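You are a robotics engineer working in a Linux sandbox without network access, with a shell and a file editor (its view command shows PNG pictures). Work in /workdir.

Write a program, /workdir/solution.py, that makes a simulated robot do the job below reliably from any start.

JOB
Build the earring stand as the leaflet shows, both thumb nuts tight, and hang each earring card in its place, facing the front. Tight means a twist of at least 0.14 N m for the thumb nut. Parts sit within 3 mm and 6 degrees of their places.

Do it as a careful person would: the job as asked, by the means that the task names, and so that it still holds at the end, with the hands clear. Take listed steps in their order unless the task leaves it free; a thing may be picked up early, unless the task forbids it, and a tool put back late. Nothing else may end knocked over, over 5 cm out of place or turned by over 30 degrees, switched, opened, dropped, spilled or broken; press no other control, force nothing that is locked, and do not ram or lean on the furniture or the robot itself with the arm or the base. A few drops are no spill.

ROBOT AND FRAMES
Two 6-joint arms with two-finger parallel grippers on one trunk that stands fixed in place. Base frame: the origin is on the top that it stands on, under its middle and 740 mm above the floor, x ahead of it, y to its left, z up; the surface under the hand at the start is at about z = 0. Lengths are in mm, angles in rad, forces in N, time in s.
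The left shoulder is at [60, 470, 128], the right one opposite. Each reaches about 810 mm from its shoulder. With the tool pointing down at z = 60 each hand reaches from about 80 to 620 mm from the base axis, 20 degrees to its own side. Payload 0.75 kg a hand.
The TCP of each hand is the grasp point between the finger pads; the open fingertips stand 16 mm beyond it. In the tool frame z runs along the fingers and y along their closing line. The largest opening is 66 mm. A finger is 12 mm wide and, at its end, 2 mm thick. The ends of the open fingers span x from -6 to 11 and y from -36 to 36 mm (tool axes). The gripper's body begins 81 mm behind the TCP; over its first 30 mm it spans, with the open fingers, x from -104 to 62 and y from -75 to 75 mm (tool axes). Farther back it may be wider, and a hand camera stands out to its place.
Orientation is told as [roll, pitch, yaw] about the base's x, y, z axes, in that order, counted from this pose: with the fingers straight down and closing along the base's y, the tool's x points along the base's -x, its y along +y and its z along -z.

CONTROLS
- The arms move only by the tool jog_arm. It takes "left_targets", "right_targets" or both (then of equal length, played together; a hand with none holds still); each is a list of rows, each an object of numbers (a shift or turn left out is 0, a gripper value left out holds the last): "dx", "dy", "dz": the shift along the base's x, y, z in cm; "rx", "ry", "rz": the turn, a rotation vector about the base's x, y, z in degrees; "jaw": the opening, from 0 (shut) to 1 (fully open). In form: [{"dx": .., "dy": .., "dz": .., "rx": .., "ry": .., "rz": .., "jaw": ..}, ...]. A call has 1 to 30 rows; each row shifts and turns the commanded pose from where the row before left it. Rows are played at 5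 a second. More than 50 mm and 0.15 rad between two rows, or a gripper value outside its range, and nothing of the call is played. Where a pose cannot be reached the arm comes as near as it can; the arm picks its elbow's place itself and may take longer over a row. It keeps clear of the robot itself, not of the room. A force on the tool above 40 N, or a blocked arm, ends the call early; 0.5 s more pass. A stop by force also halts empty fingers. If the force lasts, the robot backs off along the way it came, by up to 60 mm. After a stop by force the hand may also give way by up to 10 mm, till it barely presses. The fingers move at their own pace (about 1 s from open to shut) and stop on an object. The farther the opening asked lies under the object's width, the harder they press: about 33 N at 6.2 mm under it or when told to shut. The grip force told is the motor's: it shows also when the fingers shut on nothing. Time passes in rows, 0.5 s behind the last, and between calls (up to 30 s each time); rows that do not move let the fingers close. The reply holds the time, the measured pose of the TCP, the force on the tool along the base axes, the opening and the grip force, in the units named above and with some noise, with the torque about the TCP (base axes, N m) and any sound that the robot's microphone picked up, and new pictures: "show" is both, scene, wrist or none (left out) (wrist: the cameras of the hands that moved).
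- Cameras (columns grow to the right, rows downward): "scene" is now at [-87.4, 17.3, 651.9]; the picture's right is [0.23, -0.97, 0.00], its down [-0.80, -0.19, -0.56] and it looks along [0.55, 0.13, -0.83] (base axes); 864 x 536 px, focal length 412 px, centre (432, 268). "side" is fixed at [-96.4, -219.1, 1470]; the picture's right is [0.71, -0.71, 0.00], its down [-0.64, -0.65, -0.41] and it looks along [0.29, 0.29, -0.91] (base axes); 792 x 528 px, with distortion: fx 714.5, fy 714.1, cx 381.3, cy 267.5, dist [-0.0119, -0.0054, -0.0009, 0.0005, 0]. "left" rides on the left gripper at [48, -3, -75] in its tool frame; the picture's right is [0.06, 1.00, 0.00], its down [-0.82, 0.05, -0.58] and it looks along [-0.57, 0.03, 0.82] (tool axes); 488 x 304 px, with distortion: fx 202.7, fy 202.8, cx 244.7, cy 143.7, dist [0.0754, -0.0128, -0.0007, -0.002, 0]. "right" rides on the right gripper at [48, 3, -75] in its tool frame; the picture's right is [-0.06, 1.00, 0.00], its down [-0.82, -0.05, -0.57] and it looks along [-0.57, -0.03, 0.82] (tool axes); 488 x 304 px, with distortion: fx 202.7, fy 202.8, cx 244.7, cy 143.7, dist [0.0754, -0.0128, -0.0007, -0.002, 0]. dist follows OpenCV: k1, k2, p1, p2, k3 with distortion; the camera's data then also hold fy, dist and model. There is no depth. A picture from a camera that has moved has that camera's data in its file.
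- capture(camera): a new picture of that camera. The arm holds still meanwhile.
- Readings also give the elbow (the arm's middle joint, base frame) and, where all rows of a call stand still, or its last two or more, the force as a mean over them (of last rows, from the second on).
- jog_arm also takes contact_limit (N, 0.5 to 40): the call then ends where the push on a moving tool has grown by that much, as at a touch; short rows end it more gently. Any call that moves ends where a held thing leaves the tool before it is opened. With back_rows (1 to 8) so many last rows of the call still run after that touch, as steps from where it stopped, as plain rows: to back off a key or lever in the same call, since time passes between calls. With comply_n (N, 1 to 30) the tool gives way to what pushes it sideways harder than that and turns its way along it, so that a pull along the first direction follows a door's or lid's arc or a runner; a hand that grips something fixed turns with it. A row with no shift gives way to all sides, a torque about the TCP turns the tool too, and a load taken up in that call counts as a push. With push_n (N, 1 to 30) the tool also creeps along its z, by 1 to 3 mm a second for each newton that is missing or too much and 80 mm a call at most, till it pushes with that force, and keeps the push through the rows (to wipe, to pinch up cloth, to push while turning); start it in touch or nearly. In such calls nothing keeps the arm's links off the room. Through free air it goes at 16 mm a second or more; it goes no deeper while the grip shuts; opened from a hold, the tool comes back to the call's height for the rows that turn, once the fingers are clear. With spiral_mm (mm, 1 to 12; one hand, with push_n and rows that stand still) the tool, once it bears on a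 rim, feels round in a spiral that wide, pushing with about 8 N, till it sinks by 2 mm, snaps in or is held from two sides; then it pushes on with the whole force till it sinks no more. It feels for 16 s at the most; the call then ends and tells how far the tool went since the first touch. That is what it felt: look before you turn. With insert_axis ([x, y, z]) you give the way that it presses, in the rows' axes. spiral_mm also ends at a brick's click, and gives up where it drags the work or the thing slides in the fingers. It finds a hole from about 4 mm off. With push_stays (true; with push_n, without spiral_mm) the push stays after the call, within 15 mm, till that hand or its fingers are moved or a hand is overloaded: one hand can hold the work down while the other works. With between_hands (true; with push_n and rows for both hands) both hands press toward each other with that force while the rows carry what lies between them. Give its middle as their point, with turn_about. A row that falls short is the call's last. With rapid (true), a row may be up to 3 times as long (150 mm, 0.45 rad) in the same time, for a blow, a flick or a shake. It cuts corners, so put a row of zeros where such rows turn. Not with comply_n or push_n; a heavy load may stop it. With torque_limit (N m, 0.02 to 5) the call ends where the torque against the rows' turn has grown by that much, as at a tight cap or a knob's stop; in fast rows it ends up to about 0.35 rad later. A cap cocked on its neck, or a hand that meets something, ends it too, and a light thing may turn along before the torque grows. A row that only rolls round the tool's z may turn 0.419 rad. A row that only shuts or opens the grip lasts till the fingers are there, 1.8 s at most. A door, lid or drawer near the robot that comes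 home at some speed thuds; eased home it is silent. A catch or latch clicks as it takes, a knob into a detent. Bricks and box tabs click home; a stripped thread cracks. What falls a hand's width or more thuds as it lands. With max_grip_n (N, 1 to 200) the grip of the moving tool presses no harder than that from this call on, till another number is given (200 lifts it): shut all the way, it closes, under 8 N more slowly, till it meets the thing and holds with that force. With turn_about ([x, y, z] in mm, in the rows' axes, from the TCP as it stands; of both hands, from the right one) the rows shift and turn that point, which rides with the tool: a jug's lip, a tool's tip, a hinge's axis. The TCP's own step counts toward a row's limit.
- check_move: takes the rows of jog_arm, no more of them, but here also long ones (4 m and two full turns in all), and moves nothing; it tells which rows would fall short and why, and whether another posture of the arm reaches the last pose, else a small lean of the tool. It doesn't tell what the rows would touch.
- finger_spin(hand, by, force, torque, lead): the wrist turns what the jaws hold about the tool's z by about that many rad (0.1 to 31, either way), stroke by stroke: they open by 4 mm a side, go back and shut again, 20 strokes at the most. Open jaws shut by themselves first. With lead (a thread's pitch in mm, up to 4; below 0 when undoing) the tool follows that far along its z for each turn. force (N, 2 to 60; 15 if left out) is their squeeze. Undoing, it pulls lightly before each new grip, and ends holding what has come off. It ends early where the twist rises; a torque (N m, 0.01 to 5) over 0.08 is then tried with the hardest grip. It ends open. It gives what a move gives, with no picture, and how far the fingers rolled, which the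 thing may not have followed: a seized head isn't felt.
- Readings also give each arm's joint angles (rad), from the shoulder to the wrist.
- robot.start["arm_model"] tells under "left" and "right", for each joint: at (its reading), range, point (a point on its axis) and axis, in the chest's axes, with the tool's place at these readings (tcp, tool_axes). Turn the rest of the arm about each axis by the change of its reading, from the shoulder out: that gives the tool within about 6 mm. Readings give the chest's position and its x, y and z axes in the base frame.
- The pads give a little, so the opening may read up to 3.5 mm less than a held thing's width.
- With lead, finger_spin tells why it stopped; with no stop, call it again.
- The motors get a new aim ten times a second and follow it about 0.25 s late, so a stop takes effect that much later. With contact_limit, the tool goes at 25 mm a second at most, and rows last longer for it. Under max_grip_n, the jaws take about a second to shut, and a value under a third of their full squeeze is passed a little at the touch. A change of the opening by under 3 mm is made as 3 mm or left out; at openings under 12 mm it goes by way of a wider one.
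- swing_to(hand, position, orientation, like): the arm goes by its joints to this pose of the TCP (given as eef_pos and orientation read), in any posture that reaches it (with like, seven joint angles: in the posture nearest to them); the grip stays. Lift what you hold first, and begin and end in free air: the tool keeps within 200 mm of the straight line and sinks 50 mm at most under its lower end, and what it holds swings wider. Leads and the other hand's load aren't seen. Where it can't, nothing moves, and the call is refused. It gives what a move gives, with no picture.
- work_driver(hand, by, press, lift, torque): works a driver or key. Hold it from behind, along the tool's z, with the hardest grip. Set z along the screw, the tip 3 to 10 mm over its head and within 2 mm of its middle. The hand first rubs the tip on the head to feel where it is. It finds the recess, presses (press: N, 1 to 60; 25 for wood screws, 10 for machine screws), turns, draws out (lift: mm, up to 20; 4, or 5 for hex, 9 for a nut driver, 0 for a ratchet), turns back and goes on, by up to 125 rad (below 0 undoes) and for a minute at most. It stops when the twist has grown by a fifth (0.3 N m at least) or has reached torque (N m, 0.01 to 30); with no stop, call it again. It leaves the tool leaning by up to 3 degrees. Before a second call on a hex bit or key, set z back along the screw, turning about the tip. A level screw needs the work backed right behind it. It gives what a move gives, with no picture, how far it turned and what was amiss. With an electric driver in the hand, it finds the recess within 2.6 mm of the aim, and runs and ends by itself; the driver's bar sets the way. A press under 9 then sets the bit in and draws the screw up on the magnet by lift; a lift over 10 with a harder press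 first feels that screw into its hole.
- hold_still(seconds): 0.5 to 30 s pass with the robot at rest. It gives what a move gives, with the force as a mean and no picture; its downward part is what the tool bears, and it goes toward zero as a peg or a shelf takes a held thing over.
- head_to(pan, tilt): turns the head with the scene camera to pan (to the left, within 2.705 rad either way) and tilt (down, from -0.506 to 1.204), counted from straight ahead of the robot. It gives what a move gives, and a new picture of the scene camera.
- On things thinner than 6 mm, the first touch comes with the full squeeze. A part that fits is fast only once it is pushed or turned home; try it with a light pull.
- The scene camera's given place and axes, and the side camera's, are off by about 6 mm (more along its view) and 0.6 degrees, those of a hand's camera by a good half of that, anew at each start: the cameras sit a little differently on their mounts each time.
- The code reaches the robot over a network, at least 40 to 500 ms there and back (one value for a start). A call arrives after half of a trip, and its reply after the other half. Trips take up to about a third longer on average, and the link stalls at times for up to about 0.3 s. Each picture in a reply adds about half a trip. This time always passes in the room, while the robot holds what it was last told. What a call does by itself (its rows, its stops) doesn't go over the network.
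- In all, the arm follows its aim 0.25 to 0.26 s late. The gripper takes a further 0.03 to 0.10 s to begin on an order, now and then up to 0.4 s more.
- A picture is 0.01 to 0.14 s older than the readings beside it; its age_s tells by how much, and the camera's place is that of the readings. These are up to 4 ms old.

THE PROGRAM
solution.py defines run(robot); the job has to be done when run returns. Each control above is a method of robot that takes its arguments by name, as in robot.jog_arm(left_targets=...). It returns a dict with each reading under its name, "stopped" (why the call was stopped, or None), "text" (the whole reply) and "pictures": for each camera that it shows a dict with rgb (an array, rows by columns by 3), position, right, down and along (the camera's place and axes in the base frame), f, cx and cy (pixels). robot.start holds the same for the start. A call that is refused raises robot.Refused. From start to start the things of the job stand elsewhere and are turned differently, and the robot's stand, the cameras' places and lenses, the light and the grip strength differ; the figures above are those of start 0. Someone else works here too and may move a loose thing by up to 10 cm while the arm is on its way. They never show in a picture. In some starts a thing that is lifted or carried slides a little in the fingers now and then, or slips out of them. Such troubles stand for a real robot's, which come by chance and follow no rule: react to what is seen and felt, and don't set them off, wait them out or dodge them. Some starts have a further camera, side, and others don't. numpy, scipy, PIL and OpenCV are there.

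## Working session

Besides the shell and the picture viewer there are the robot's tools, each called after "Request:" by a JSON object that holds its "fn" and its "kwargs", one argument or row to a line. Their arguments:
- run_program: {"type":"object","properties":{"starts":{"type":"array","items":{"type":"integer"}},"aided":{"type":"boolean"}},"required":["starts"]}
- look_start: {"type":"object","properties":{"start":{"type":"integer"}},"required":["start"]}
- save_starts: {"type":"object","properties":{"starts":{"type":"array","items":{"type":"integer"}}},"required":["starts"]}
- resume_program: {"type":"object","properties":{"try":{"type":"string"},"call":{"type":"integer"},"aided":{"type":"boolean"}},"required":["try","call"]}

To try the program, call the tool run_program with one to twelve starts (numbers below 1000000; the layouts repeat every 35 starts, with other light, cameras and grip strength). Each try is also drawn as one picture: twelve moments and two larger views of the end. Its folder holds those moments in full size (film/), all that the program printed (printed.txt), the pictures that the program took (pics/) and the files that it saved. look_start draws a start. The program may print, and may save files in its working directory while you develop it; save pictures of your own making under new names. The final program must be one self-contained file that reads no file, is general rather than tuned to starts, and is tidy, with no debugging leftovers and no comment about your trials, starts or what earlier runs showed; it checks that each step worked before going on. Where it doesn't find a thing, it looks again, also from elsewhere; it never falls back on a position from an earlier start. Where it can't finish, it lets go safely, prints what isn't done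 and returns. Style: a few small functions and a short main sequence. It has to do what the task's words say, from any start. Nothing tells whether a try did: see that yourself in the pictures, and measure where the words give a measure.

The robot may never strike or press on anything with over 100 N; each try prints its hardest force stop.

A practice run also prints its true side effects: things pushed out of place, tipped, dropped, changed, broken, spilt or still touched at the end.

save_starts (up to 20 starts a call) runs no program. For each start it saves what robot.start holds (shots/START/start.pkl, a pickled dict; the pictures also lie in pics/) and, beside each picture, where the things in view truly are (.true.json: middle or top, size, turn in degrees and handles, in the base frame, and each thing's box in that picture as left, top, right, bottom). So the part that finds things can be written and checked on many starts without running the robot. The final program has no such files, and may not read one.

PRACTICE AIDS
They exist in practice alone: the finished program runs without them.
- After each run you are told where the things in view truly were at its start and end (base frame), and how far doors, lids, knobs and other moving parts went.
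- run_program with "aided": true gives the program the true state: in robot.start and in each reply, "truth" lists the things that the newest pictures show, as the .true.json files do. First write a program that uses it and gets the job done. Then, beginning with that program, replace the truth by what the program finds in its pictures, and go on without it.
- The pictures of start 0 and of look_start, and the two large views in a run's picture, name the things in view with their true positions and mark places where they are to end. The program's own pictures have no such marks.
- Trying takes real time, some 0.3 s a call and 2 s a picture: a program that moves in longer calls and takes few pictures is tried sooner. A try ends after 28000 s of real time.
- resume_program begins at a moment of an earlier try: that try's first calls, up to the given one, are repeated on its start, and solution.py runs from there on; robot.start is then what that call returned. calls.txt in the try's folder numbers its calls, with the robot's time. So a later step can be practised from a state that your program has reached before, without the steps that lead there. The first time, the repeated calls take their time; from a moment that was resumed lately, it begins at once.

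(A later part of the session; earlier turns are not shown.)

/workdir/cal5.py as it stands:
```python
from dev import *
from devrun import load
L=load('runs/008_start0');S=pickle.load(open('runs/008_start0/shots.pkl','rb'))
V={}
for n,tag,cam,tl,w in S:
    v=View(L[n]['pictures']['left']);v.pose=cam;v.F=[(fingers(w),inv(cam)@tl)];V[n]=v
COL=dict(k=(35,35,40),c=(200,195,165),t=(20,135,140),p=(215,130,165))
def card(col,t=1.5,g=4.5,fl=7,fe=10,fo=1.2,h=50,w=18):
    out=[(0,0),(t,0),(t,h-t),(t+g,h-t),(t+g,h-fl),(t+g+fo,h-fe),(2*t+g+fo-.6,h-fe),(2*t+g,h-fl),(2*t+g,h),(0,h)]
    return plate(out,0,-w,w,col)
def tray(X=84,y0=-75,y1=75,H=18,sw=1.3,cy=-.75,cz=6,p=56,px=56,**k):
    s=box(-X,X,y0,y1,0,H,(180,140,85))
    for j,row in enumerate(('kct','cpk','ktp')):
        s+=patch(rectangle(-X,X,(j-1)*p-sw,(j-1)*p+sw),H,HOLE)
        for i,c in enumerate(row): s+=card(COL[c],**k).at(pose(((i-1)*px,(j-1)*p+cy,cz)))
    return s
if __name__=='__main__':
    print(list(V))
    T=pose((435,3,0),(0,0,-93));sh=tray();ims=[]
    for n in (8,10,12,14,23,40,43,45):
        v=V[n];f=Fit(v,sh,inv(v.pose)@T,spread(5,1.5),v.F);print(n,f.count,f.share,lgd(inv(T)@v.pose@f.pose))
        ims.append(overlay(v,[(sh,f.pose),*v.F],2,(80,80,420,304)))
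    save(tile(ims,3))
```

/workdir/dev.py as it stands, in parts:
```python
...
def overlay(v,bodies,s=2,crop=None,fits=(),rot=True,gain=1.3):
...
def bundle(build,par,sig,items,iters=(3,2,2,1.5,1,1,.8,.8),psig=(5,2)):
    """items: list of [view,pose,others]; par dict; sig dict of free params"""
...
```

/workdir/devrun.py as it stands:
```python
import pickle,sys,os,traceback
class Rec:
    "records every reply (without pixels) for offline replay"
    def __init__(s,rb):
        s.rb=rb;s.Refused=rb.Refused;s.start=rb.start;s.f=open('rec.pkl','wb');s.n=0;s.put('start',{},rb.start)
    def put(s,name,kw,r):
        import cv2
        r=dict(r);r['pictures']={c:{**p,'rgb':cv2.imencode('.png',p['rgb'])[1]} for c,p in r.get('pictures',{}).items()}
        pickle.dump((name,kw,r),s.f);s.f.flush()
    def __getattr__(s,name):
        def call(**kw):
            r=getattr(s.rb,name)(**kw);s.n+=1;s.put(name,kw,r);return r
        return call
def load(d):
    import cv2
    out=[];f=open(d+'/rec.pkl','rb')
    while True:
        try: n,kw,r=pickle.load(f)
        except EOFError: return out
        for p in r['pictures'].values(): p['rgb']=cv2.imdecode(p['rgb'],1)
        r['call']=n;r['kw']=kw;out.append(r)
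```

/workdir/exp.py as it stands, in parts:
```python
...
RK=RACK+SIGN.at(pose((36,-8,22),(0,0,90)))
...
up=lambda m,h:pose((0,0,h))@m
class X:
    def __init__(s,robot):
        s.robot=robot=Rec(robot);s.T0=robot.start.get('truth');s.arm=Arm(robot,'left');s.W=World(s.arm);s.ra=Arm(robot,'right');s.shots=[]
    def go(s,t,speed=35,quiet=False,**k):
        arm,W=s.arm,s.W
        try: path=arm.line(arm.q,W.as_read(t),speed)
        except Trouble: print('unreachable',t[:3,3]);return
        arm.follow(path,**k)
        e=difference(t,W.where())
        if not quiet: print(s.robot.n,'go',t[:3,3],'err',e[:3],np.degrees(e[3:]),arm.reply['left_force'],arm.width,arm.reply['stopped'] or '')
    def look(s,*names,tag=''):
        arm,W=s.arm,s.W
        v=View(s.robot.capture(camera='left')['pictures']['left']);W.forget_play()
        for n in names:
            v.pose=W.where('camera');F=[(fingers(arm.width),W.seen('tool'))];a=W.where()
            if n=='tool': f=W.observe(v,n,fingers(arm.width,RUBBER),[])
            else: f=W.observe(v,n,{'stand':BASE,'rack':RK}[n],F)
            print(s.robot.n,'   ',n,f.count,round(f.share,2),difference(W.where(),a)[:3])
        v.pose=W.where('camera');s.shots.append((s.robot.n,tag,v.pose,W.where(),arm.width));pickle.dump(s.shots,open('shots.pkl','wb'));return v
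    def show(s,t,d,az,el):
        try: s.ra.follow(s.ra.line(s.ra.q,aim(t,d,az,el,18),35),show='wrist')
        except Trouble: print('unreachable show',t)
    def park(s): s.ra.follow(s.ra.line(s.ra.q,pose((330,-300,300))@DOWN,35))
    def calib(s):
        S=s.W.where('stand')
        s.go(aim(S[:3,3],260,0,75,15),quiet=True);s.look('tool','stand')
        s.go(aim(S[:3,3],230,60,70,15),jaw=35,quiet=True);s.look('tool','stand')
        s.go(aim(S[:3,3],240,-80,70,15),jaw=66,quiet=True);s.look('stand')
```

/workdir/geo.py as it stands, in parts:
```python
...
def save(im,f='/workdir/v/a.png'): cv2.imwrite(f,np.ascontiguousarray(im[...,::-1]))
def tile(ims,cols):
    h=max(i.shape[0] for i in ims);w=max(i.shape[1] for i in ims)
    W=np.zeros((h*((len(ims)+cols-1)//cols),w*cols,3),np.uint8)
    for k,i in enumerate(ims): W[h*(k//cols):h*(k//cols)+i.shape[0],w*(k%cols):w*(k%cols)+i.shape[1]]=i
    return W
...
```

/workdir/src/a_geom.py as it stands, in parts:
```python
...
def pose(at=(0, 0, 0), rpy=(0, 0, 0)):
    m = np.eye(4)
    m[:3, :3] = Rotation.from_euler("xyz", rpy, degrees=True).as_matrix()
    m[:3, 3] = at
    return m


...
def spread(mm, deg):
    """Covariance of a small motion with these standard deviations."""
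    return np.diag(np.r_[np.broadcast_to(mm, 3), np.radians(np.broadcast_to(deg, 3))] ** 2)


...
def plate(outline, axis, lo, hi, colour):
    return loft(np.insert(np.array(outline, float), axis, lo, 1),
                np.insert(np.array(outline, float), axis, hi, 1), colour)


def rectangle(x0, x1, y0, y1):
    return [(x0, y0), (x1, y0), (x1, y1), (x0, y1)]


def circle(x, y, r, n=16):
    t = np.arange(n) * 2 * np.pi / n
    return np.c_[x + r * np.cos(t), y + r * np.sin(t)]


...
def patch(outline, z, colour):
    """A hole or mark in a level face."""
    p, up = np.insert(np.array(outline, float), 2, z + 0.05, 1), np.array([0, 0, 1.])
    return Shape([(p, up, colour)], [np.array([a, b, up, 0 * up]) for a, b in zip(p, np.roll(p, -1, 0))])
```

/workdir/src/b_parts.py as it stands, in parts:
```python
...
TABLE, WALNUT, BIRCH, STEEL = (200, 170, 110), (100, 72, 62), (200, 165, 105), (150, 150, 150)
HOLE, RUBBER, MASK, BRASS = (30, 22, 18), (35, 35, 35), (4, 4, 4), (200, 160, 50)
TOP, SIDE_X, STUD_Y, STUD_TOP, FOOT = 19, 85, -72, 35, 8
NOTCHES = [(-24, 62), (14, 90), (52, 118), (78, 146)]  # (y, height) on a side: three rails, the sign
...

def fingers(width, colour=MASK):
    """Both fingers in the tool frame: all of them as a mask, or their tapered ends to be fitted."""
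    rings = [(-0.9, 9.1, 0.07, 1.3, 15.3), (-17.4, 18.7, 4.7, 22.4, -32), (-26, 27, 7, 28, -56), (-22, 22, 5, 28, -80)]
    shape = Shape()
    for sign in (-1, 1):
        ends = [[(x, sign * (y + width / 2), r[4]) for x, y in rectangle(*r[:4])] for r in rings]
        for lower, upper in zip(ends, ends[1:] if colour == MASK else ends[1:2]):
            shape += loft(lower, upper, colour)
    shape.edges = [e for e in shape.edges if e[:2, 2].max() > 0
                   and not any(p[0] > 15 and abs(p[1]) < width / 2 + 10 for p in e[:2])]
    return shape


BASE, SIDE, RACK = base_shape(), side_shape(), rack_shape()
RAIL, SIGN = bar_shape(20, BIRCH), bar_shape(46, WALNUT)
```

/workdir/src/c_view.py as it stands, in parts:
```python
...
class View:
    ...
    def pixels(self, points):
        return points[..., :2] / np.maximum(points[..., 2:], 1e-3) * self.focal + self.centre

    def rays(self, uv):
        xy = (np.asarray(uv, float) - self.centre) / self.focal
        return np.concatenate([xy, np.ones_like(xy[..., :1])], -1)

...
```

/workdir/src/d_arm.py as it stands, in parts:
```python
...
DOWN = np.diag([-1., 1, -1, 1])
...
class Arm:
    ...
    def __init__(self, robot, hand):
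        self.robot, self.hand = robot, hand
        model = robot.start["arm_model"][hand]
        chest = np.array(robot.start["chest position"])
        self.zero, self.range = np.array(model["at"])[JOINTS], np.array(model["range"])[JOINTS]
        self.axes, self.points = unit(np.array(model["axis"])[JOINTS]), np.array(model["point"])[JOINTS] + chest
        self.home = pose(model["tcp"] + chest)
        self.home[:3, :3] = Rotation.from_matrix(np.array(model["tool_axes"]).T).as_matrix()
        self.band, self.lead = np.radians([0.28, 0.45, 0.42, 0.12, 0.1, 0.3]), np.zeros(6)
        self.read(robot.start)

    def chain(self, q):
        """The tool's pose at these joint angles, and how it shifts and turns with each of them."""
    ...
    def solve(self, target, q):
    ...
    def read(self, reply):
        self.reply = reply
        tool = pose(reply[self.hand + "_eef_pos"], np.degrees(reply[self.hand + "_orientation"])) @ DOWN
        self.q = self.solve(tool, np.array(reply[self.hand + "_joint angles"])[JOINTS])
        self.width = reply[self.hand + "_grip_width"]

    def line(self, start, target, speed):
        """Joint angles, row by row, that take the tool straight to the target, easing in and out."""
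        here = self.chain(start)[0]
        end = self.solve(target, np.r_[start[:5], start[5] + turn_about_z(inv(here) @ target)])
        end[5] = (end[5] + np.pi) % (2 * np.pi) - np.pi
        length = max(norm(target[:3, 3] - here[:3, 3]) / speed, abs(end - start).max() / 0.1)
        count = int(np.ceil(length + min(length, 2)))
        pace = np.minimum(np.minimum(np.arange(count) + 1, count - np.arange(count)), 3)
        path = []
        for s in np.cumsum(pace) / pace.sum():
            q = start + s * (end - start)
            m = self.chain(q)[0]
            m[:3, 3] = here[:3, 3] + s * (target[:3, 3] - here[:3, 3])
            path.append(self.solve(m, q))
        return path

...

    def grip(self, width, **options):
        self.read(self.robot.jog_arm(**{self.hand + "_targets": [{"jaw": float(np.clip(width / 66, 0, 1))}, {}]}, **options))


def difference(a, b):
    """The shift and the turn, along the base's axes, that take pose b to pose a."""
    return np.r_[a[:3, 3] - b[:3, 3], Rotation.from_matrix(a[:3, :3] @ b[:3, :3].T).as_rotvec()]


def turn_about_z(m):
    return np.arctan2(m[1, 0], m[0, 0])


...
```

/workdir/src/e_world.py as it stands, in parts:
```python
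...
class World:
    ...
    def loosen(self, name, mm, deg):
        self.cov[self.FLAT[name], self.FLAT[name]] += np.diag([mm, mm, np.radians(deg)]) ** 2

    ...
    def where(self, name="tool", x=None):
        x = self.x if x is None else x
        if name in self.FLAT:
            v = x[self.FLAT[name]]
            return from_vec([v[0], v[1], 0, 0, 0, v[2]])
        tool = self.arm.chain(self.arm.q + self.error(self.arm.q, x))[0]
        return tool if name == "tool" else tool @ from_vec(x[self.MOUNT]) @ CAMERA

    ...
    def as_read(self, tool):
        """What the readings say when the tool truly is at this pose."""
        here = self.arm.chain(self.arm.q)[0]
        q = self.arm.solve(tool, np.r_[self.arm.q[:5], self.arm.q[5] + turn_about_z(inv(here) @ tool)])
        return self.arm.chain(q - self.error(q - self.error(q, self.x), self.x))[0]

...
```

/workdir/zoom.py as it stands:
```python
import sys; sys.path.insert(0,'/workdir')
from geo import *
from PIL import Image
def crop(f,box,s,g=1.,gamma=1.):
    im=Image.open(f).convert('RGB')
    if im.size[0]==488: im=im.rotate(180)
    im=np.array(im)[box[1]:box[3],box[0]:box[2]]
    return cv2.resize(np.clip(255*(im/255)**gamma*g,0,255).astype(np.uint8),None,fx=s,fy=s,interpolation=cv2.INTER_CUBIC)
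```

View /workdir/v/a.png

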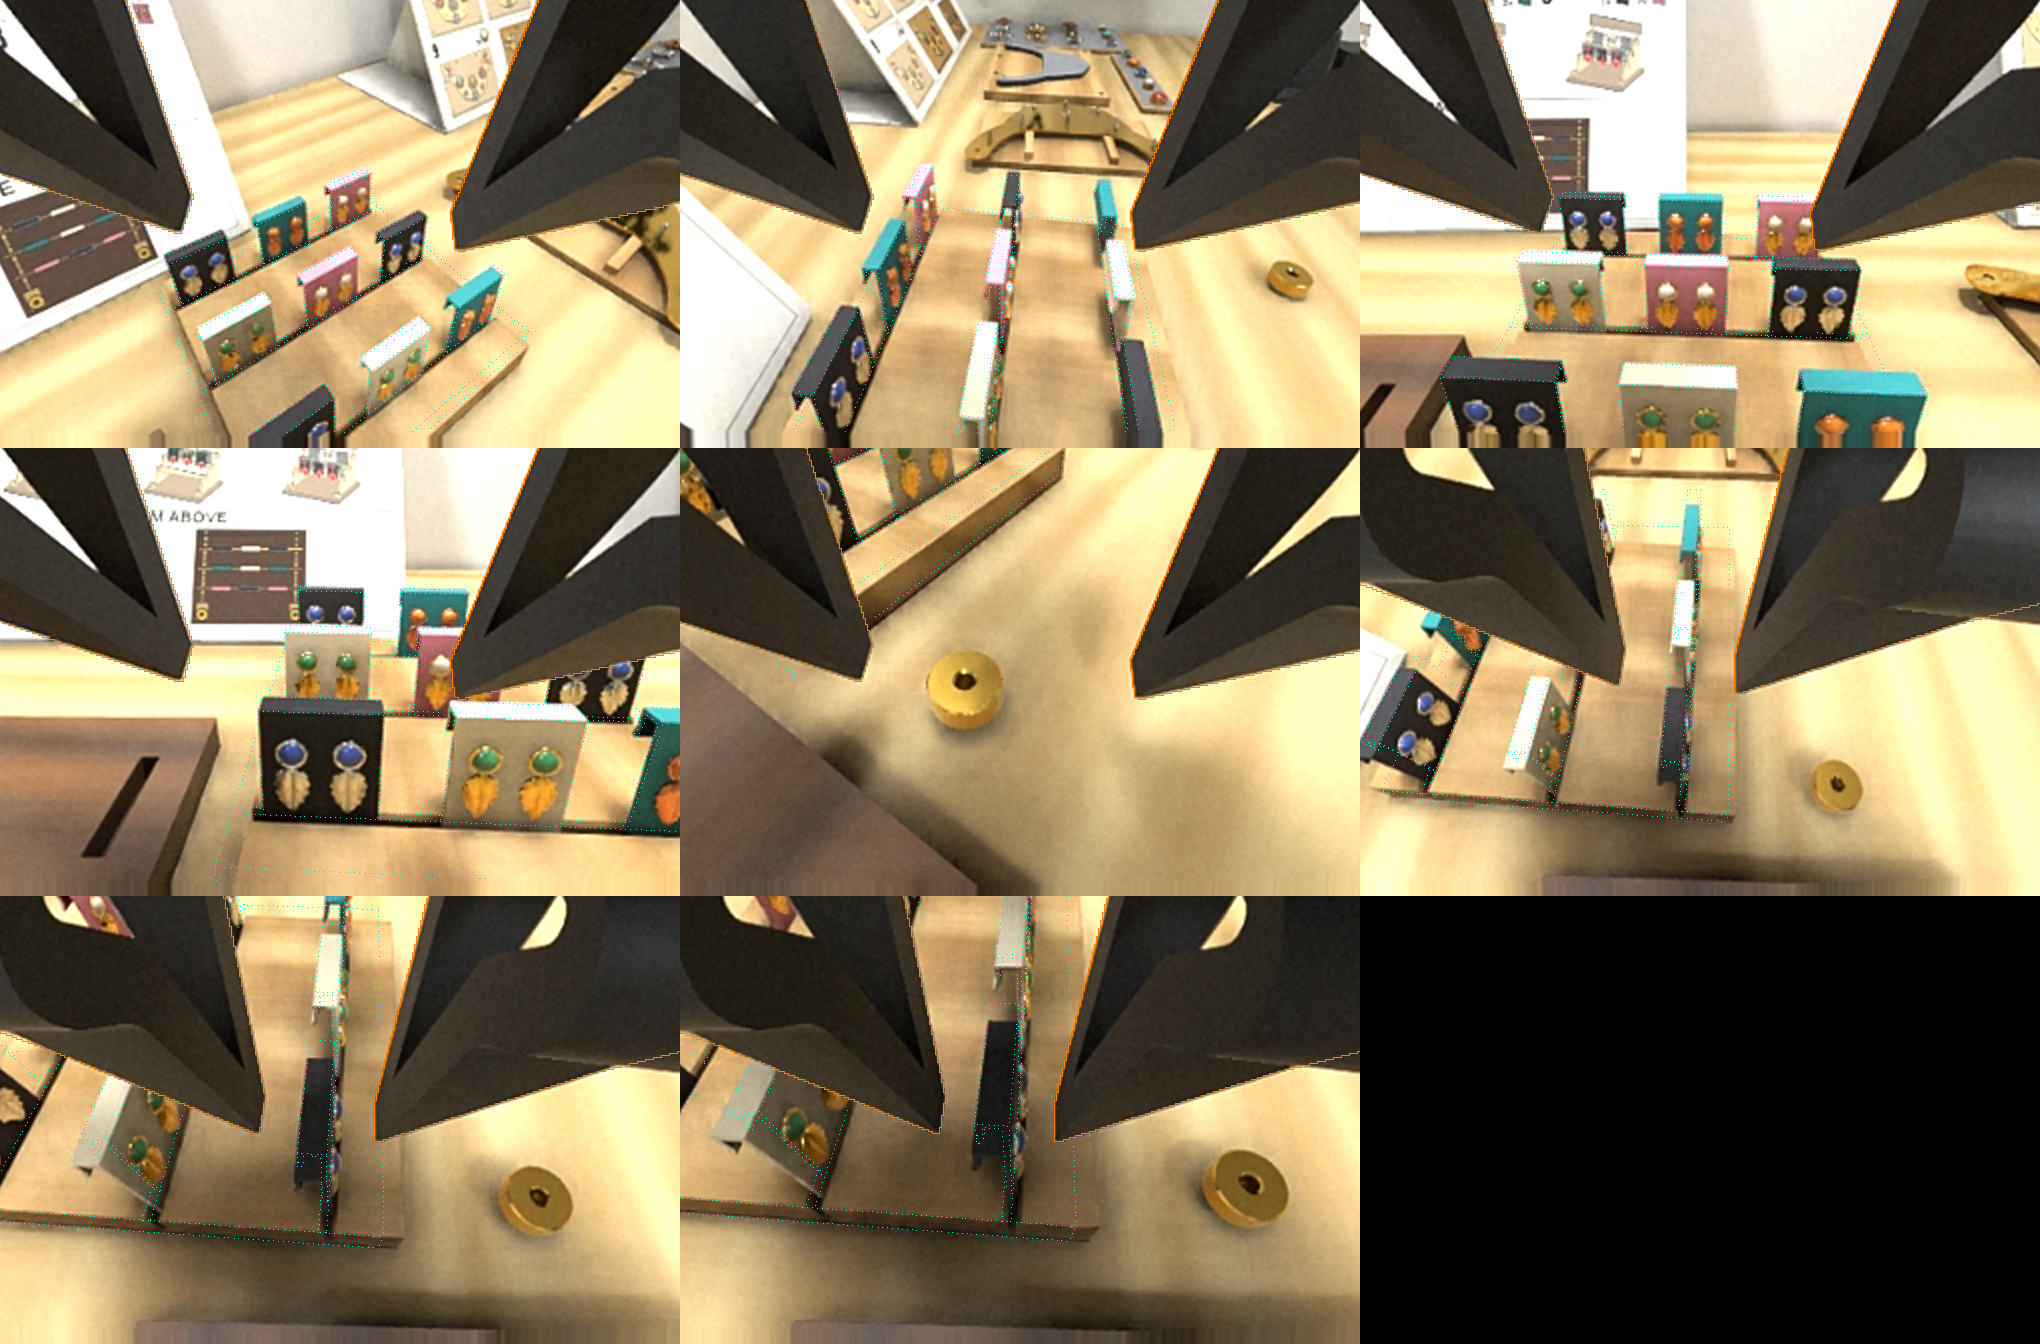

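```bash
cd /workdir; cat > cal6.py <<'E'
from cal5 import *
def tray2(X,y0,y1,H,sw,cy,cz,p,px,lean,**k):
    s=box(-X,X,y0,y1,0,H,(180,140,85))
    for j,row in enumerate(('kct','cpk','ktp')):
        s+=patch(rectangle(-X,X,(j-1)*p-sw,(j-1)*p+sw),H,HOLE)
        for i,c in enumerate(row): s+=card(COL[c],**k).at(pose(((i-1)*px,(j-1)*p+cy,cz),(-lean,0,0)))
    return s
par=dict(X=78,y0=-78,y1=78,H=18,sw=1.3,cy=-1.,cz=6,p=56,px=56,lean=2,t=1.5,g=4.5,fl=7,fe=10,fo=1.2,h=50,w=18)
T=pose((435,3,0),(0,0,-93));sh=tray2(**par);items=[]
N=(8,10,12,14,23,25,38,40,43,45)
for n in N:
    v=V[n];f=Fit(v,sh,inv(v.pose)@T@pose((0,0,3)),spread(5,1.5),v.F);items.append([v,f.pose,v.F])
sig=dict(X=3,y0=5,y1=5,H=3,sw=.5,cy=1,cz=3,lean=2,t=.4,g=1,fe=2,fl=1.5,fo=1,w=1)
par=bundle(tray2,par,sig,items,iters=(4,4,3,3,2,2,1.5,1,1,.8,.8))
sh=tray2(**par)
for n,(v,m,F) in zip(N,items): print(n,lgd(inv(T)@v.pose@m))
save(tile([overlay(v,[(sh,m),*F],3,(110,120,380,304)) for v,m,F in [items[k] for k in (0,1,3,5,8,9)]],2))
E
python cal6.py
```

```text
X=78.08(0.02) y0=-79.00(0.04) y1=81.20(0.09) H=17.84(0.06) sw=1.05(0.01) cy=1.13(0.05) cz=5.83(0.07) lean=1.24(0.06) t=0.10(0.01) g=7.65(0.03) fe=10.58(0.07) fl=10.06(0.07) fo=1.06(0.05) w=17.99(0.01)
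[(0.81, 0.45), (0.73, 0.55), (0.84, 0.4), (0.78, 0.53), (0.81, 0.48), (0.88, 0.37), (0.75, 0.51), (0.75, 0.5), (0.73, 0.54), (0.7, 0.56)]
8 [ 1.67 -5.46  3.94 -0.34 -0.35  0.58]
10 [ 4.28 -6.5   5.48 -0.85 -0.27  0.51]
12 [ 2.91 -4.63  5.25  0.06 -0.71  0.38]
14 [ 0.93 -2.58  5.39  0.33 -0.63  0.14]
23 [-0.26 -3.04  3.76 -0.12  0.05 -0.09]
25 [ 2.47 -3.42  4.52  0.55 -0.32 -0.8 ]
38 [ 5.31 -1.73 -1.32  0.33  0.03 -0.57]
40 [ 2.48 -4.09  3.04 -0.18  0.59 -0.27]
43 [ 3.01 -4.56  3.32 -0.18  0.47 -0.23]
45 [ 3.12 -4.72  2.88 -0.2   0.68 -0.24]
```

View /workdir/v/a.png

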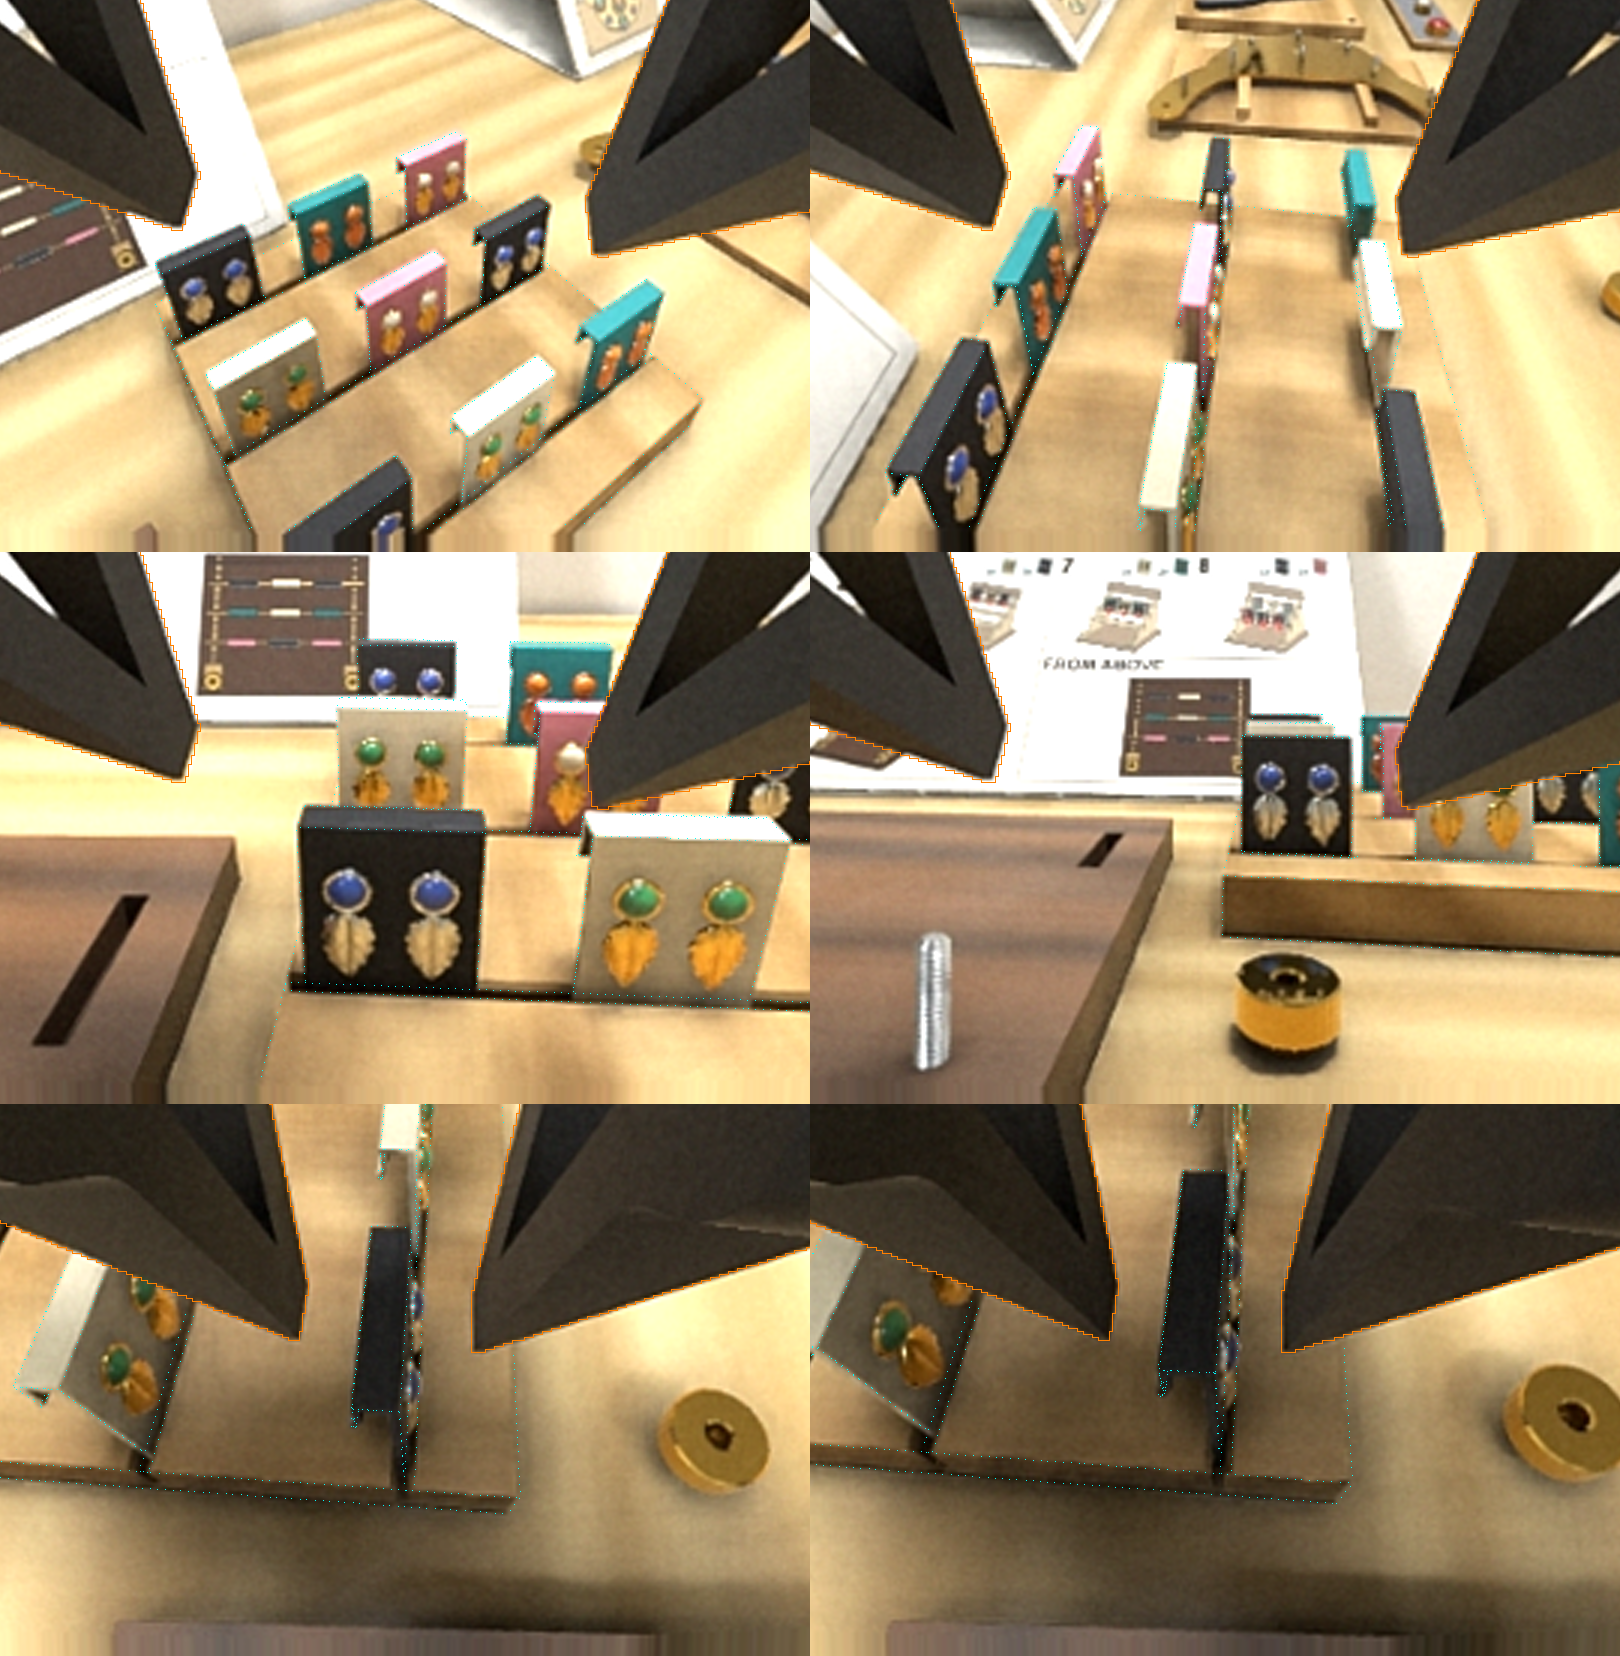

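```bash
cd /workdir; python - <<'E'
from zoom import *
from devrun import load
L=load('runs/008_start0')
P='runs/008_start0/pics/'
a=crop(P+'061_left.png',(110,215,290,290),7,1.2,.7);b=crop(P+'021_left.png',(130,215,310,304),7,1.2,.7)
c=crop(P+'036_left.png',(230,215,410,304),7,1.,.8)
save(tile([a,b,c],1))
E
echo ok
```

```text
ok
```

View /workdir/v/a.png

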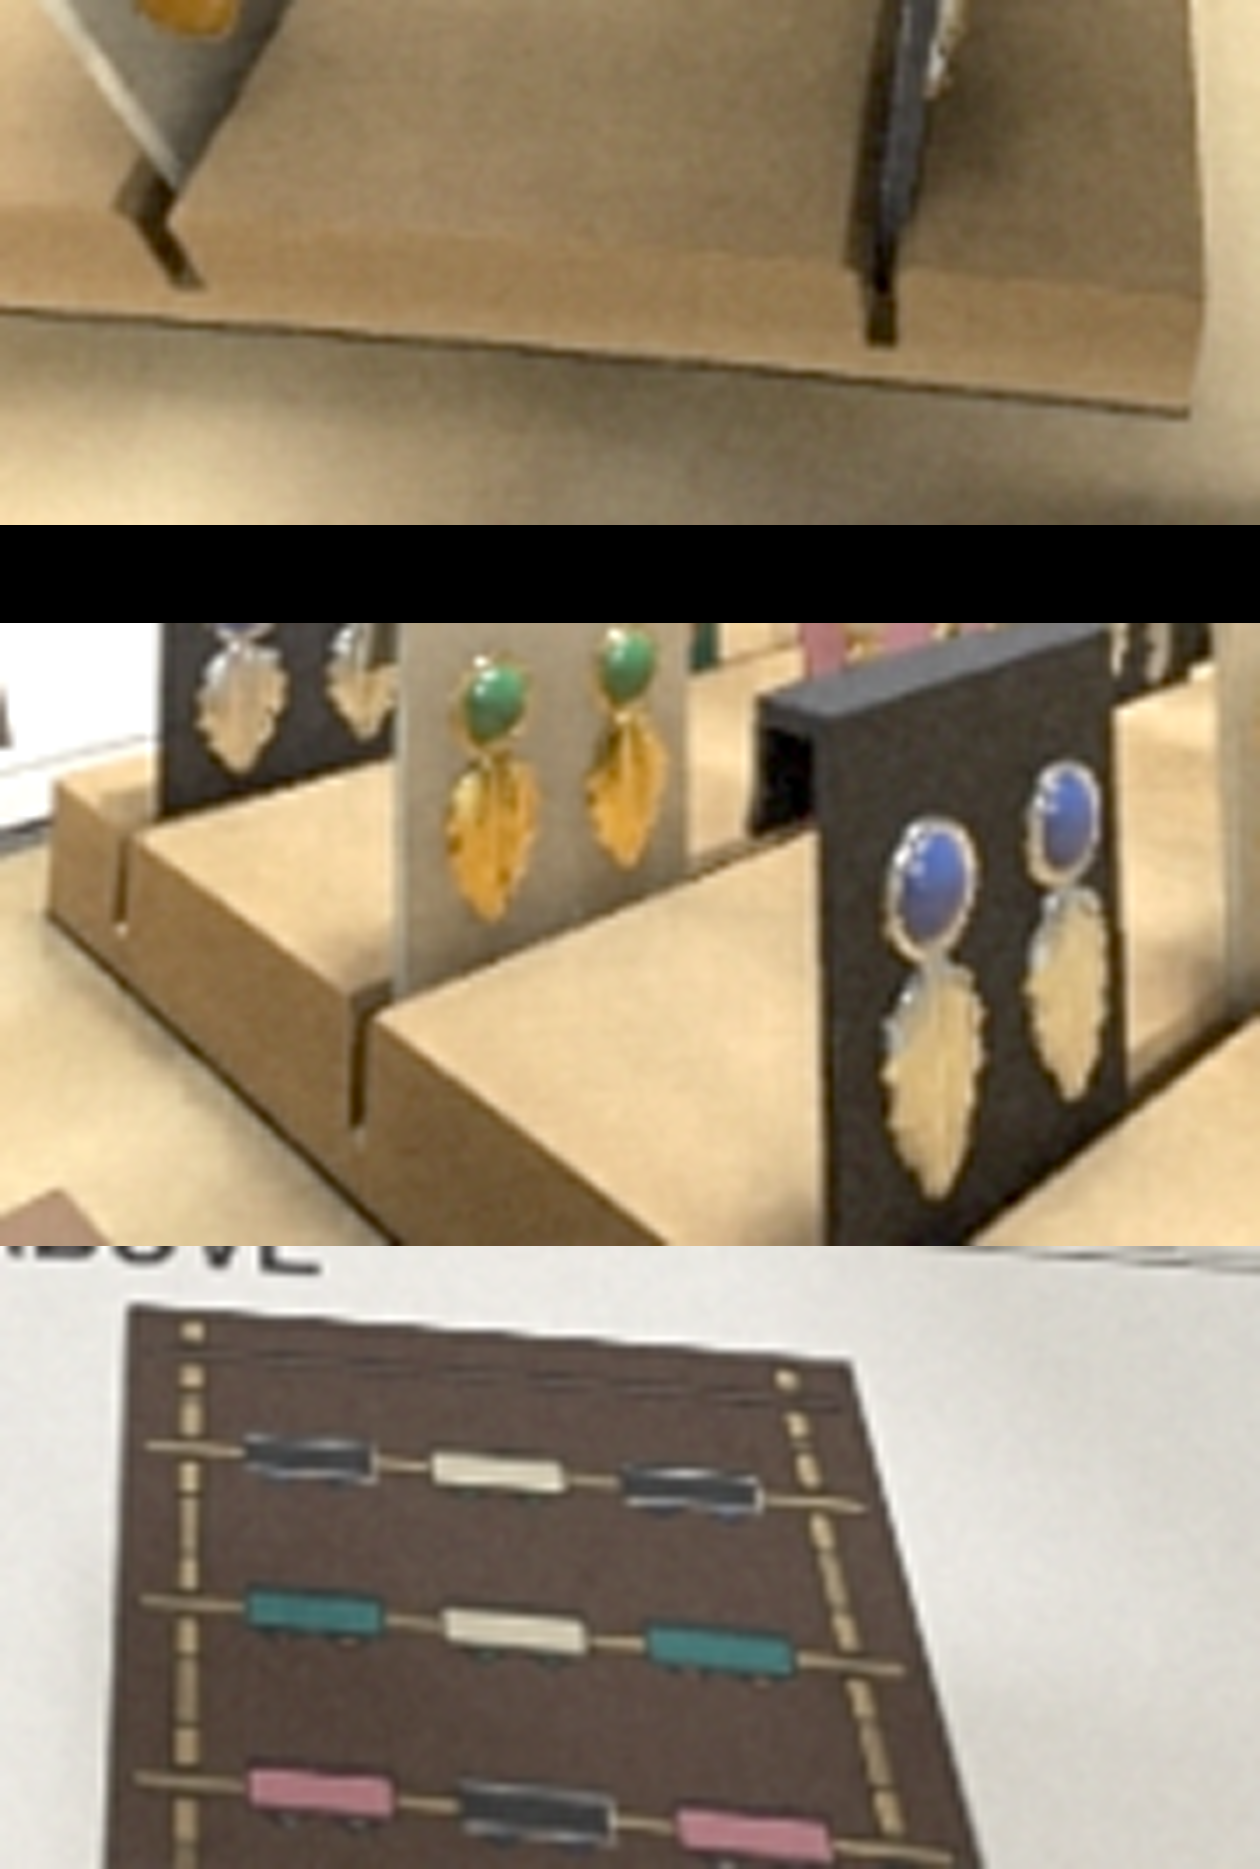

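```bash
cd /workdir; cat >> cal6.py <<'E'
def nut(r,h,ri): return plate(circle(0,0,r,32),2,0,h,(200,160,50))+patch(circle(0,0,ri,16),h,HOLE)
it2=[]
for n,(v,m,F) in zip(N,items):
    if n in (23,25,40,43,45):
        cam=T@inv(m);v.pose=cam
        px={23:(222,198),25:(270,272),40:(318,248),43:(347,232),45:(360,226)}[n]
        d=cam[:3,:3]@v.rays((487-px[0],303-px[1]));p=cam[:3,3]+d*(8-cam[2,3])/d[2]
        f=Fit(v,nut(10,10,3),inv(cam)@pose((p[0],p[1],0)),spread((4,4,.01),.01),F);print(n,(cam@f.pose)[:3,3],f.share);it2.append([v,f.pose,F])
par=bundle(nut,dict(r=10,h=10,ri=3),dict(r=1,h=2,ri=1),it2,psig=((2,2,.1),.1))
ims=[]
for v,m,F in it2:
    u=(np.array([487,303])-v.pixels(m[:3,3])).astype(int);ims.append(overlay(v,[(nut(**par),m)],6,(u[0]-30,u[1]-35,u[0]+30,u[1]+25),gain=1))
save(tile(ims,5))
E
python cal6.py | tail -7
```

```text
23 [312.24  69.1    0.  ] 0.4513721902350134
25 [314.2   70.25   0.  ] 0.5397376241128625
40 [311.35  69.24   0.  ] 0.7008555477521756
43 [311.08  69.66   0.  ] 0.5069729826558805
45 [310.35  69.36   0.  ] 0.5624479387224743
r=10.92(0.03) h=8.26(0.12) ri=2.89(0.06)
[(0.64, 0.64), (0.45, 0.85), (0.76, 0.49), (0.73, 0.52), (0.68, 0.61)]
```

View /workdir/v/a.png

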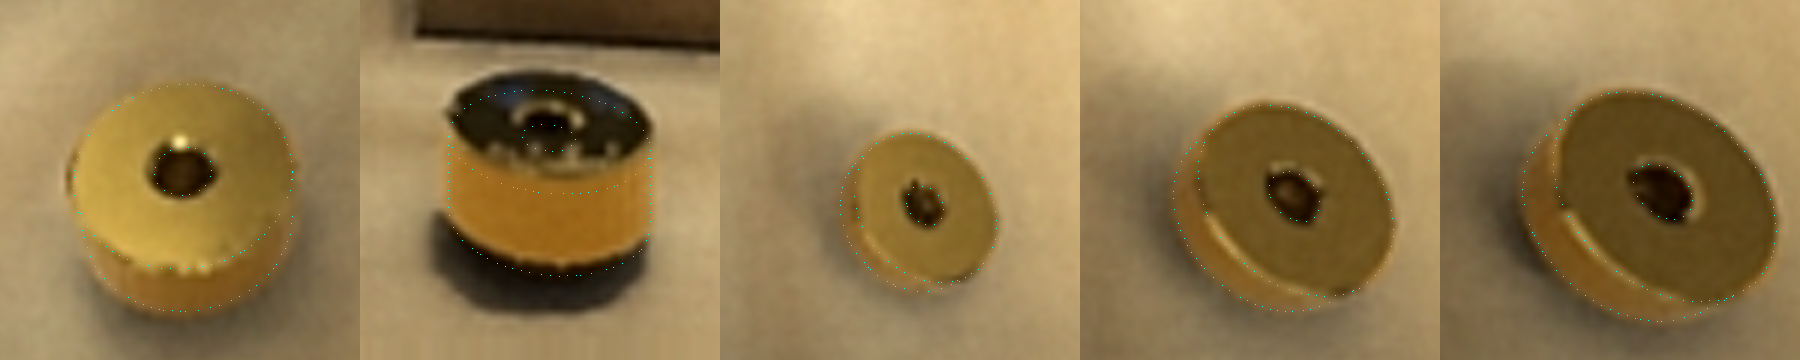

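```bash
cd /workdir; python - <<'E'
s=open('cal6.py').read()
s=s[:s.index('def nut')]+'''
def nut(r,h,ri,z0): return plate(circle(0,0,r,32),2,z0,h,(200,160,50))+patch(circle(0,0,ri,16),h,HOLE)
obs=[]
for n,(v,m,F) in zip(N,items):
    if n in (23,25,40,43,45):
        cam=T@inv(m);v.pose=cam
        px={23:(222,198),25:(270,272),40:(318,248),43:(347,232),45:(360,226)}[n]
        d=cam[:3,:3]@v.rays((487-px[0],303-px[1]));p=cam[:3,3]+d*(11-cam[2,3])/d[2]
        f=Fit(v,nut(10.3,13,3,4),inv(cam)@pose((p[0],p[1],0)),spread((4,4,.01),.01),F);print(n,(cam@f.pose)[:3,3],f.share);obs.append([v,f.pose,F])
it2=obs
par=bundle(nut,dict(r=10.3,h=13,ri=3,z0=4),dict(r=1,h=2,ri=1,z0=2),it2,psig=((2,2,.1),.1))
ims=[]
for v,m,F in it2:
    print((v.pose@m)[:3,3])
    u=(np.array([487,303])-v.pixels(m[:3,3])).astype(int);ims.append(overlay(v,[(nut(**par),m)],6,(u[0]-30,u[1]-35,u[0]+30,u[1]+25),gain=1.3))
save(tile(ims,5))
'''
open('cal6.py','w').write(s)
E
python cal6.py | tail -12
```

```text
23 [311.34  70.3    0.  ] 0.5997519833829319
25 [309.34  70.02   0.  ] 0.5047566237636586
40 [312.59  70.14   0.  ] 0.7711362553197212
43 [312.79  70.53  -0.  ] 0.6612454619892792
45 [313.11  70.72   0.  ] 0.5935606248436336
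r=10.59(0.06) h=13.01(0.54) ri=2.74(0.06) z0=2.92(0.62)
[(0.65, 0.61), (0.66, 0.64), (0.72, 0.54), (0.73, 0.48), (0.73, 0.5)]
[311.7   70.53   0.03]
[311.3   70.07  -0.04]
[312.48  70.2   -0.01]
[313.22  70.61   0.  ]
[313.35  70.69   0.02]
```

View /workdir/v/a.png

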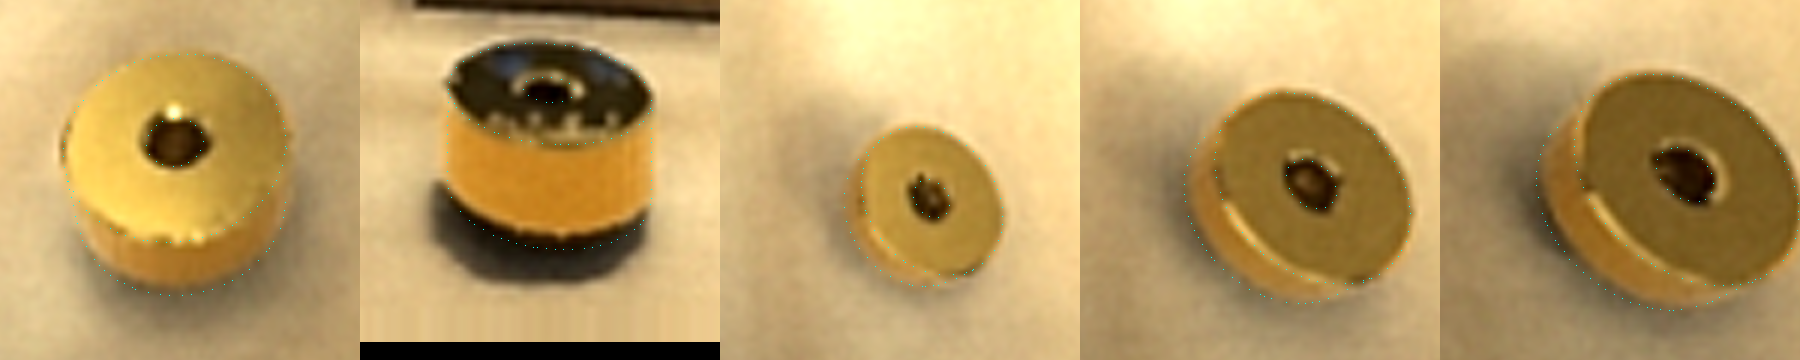

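```bash
cd /workdir
python - <<'E'
s=open('src/b_parts.py').read()
s=s.replace('''def fingers(width''','''def card_shape(colour):
    """The origin is under the middle of the hook, where the rail's top comes."""
    outline = [(-3.95, -48.4), (-2.35, -48.4), (-2.35, 0), (2.35, 0), (2.35, -6), (4.2, -10), (5.2, -9.5),
               (3.95, -6), (3.95, 1.6), (-3.95, 1.6)]
    return plate(outline, 0, -18, 18, CARD_COLOURS[colour])


def tray_shape():
    shape = box(-78, 78, -80, 80, 0, 18, BIRCH)
    for y in (-56, 0, 56):
        shape += patch(rectangle(-78, 78, y - 2.4, y + 2.4), 18, SHADE)
    return shape


def fingers(width''')
s=s.replace('''TOP, SIDE_X''','''SHADE = (90, 68, 40)
CARD_COLOURS = {"black": (35, 35, 40), "cream": (200, 195, 165), "teal": (20, 135, 140), "pink": (215, 130, 165)}
TOP, SIDE_X''',1)
s=s.replace('''RAIL, SIGN =''','''TRAY, CARDS = tray_shape(), {colour: card_shape(colour) for colour in CARD_COLOURS}
NUT = plate(circle(0, 0, 10.5, 24), 2, 3.5, 12, BRASS) + patch(circle(0, 0, 2.75), 12, HOLE)
RAIL, SIGN =''')
open('src/b_parts.py','w').write(s)
s=open('src/d_arm.py').read()
a=s.index('    def line(');b=s.index('    def grip(')
s=s[:a]+'''    def line(self, target, speed, start=None):
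        """Joint angles, row by row, that take the tool straight to the target, easing in and out."""
        start = self.goal if start is None else start
        here = self.chain(start)[0]
        end = self.solve(target, np.r_[start[:5], start[5] + turn_about_z(inv(here) @ target)])
        end[5] = (end[5] + np.pi) % (2 * np.pi) - np.pi
        length = max(norm(target[:3, 3] - here[:3, 3]) / speed, abs(end - start).max() / 0.1)
        count = int(np.ceil(length + min(length, 2)))
        pace = np.minimum(np.minimum(np.arange(count) + 1, count - np.arange(count)), 3)
        path = []
        for s in np.cumsum(pace) / pace.sum():
            q = start + s * (end - start)
            m = self.chain(q)[0]
            m[:3, 3] = here[:3, 3] + s * (target[:3, 3] - here[:3, 3])
            path.append(self.solve(m, q))
        return path

    def follow(self, path, jaw=None, pressing=False, **options):
        """Plays a path. When pressing, the aim stays beyond where the tool has come to rest."""
        rows = []
        for q in path:
            before, moving = self.chain(self.goal + self.lead)[0], abs(q - self.goal) > 2e-4
            self.lead = np.where(moving, np.sign(q - self.goal) * self.band, self.lead)
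            self.goal = np.where(moving, q, self.goal)
            step = difference(self.chain(self.goal + self.lead)[0], before)
            parts = int(max(norm(step[:3]) / 48, norm(step[3:]) / 0.145)) + 1
            values = np.r_[step[:3] / 10, np.degrees(step[3:])] / parts
            rows += [dict(zip(("dx", "dy", "dz", "rx", "ry", "rz"), values.tolist())) for _ in range(parts)]
        rows += [{}]
        if jaw is not None:
            rows[0]["jaw"] = float(np.clip(jaw / 66, 0, 1))
        for k in range(0, len(rows), 30):
            self.read(self.robot.jog_arm(**{self.hand + "_targets": rows[k:k + 30]}, **options))
            if self.reply["stopped"]:
                self.goal, self.lead = self.q, np.zeros(6)
                return
        if not pressing:
            self.goal, self.lead = self.q, np.clip(self.goal + self.lead - self.q, -self.band, self.band)

'''+s[b:]
s=s.replace("        self.read(robot.start)\n","        self.read(robot.start)\n        self.goal = self.q\n")
open('src/d_arm.py','w').write(s)
s=open('exp.py').read()
s=s.replace("arm.line(arm.q,W.as_read(t),speed)","arm.line(W.as_read(t),speed)").replace("s.ra.line(s.ra.q,","s.ra.line(")
s=s.replace("{'stand':BASE,'rack':RK}[n]","{'stand':BASE,'rack':RK,'tray':s.tray()}[n]")
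s=s.replace("    def park(","""    def tray(s):
        sh=TRAY
        for k,c in s.cards.items(): sh=sh+CARDS[c].at(slot(*k))
        return sh
    def park(""")
s=s.replace("s.shots=[]","s.shots=[];s.cards={(i-1,j-1):c for j,r in enumerate((('black','cream','teal'),('cream','pink','black'),('black','teal','pink'))) for i,c in enumerate(r)}")
s=s.replace("class X:","slot=lambda i,j:pose((56*i,56*j,6),(-1.3,0,0))@pose((0,3.15,48.4))\nclass X:")
open('exp.py','w').write(s)
E
cat > solution.py <<'E'
import sys; sys.path.insert(0,'/workdir')
from exp import *
def run(robot):
    x=X(robot);W=x.W;arm=x.arm;go=x.go;look=x.look
    W.put('stand',P(x.T0[0]),.5,.3);x.calib()
    q=dict(quiet=True)
    W.put('tray',pose((433,3,0),(0,0,-93)),2,1)
    T=lambda:W.where('tray')
    tip=pose((-4,0,-15.3))
    G=lambda:T()@pose((-30,-28,18),(0,0,90))@pose(rpy=(0,-6,0))@DOWN@tip
    go(up(G(),150)@pose((30,0,0)),**q);look('tray')
    go(up(G(),60),**q);look('tray');go(up(G(),10),15);look('tray')
    g=G();T0=T()
    go(up(g,-8),6,pressing=True);look('tray')
    d=pose((-100,0,0))
    go(d@up(g,-8),10,pressing=True);W.put('tray',d@T0,10,5);look('tray');print('tray',lgd(T()))
    g=d@g;T0=T();d=pose((-50,0,0))
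    go(d@up(g,-12),10,pressing=True);W.put('tray',d@T0,10,5);look('tray');print('tray',lgd(T()))
    go(d@up(g,60),15);W.loosen('tray',3,2);look('tray');print('tray',lgd(T()))
    x.robot.capture(camera='scene')
E
```

```text
(no output)
```

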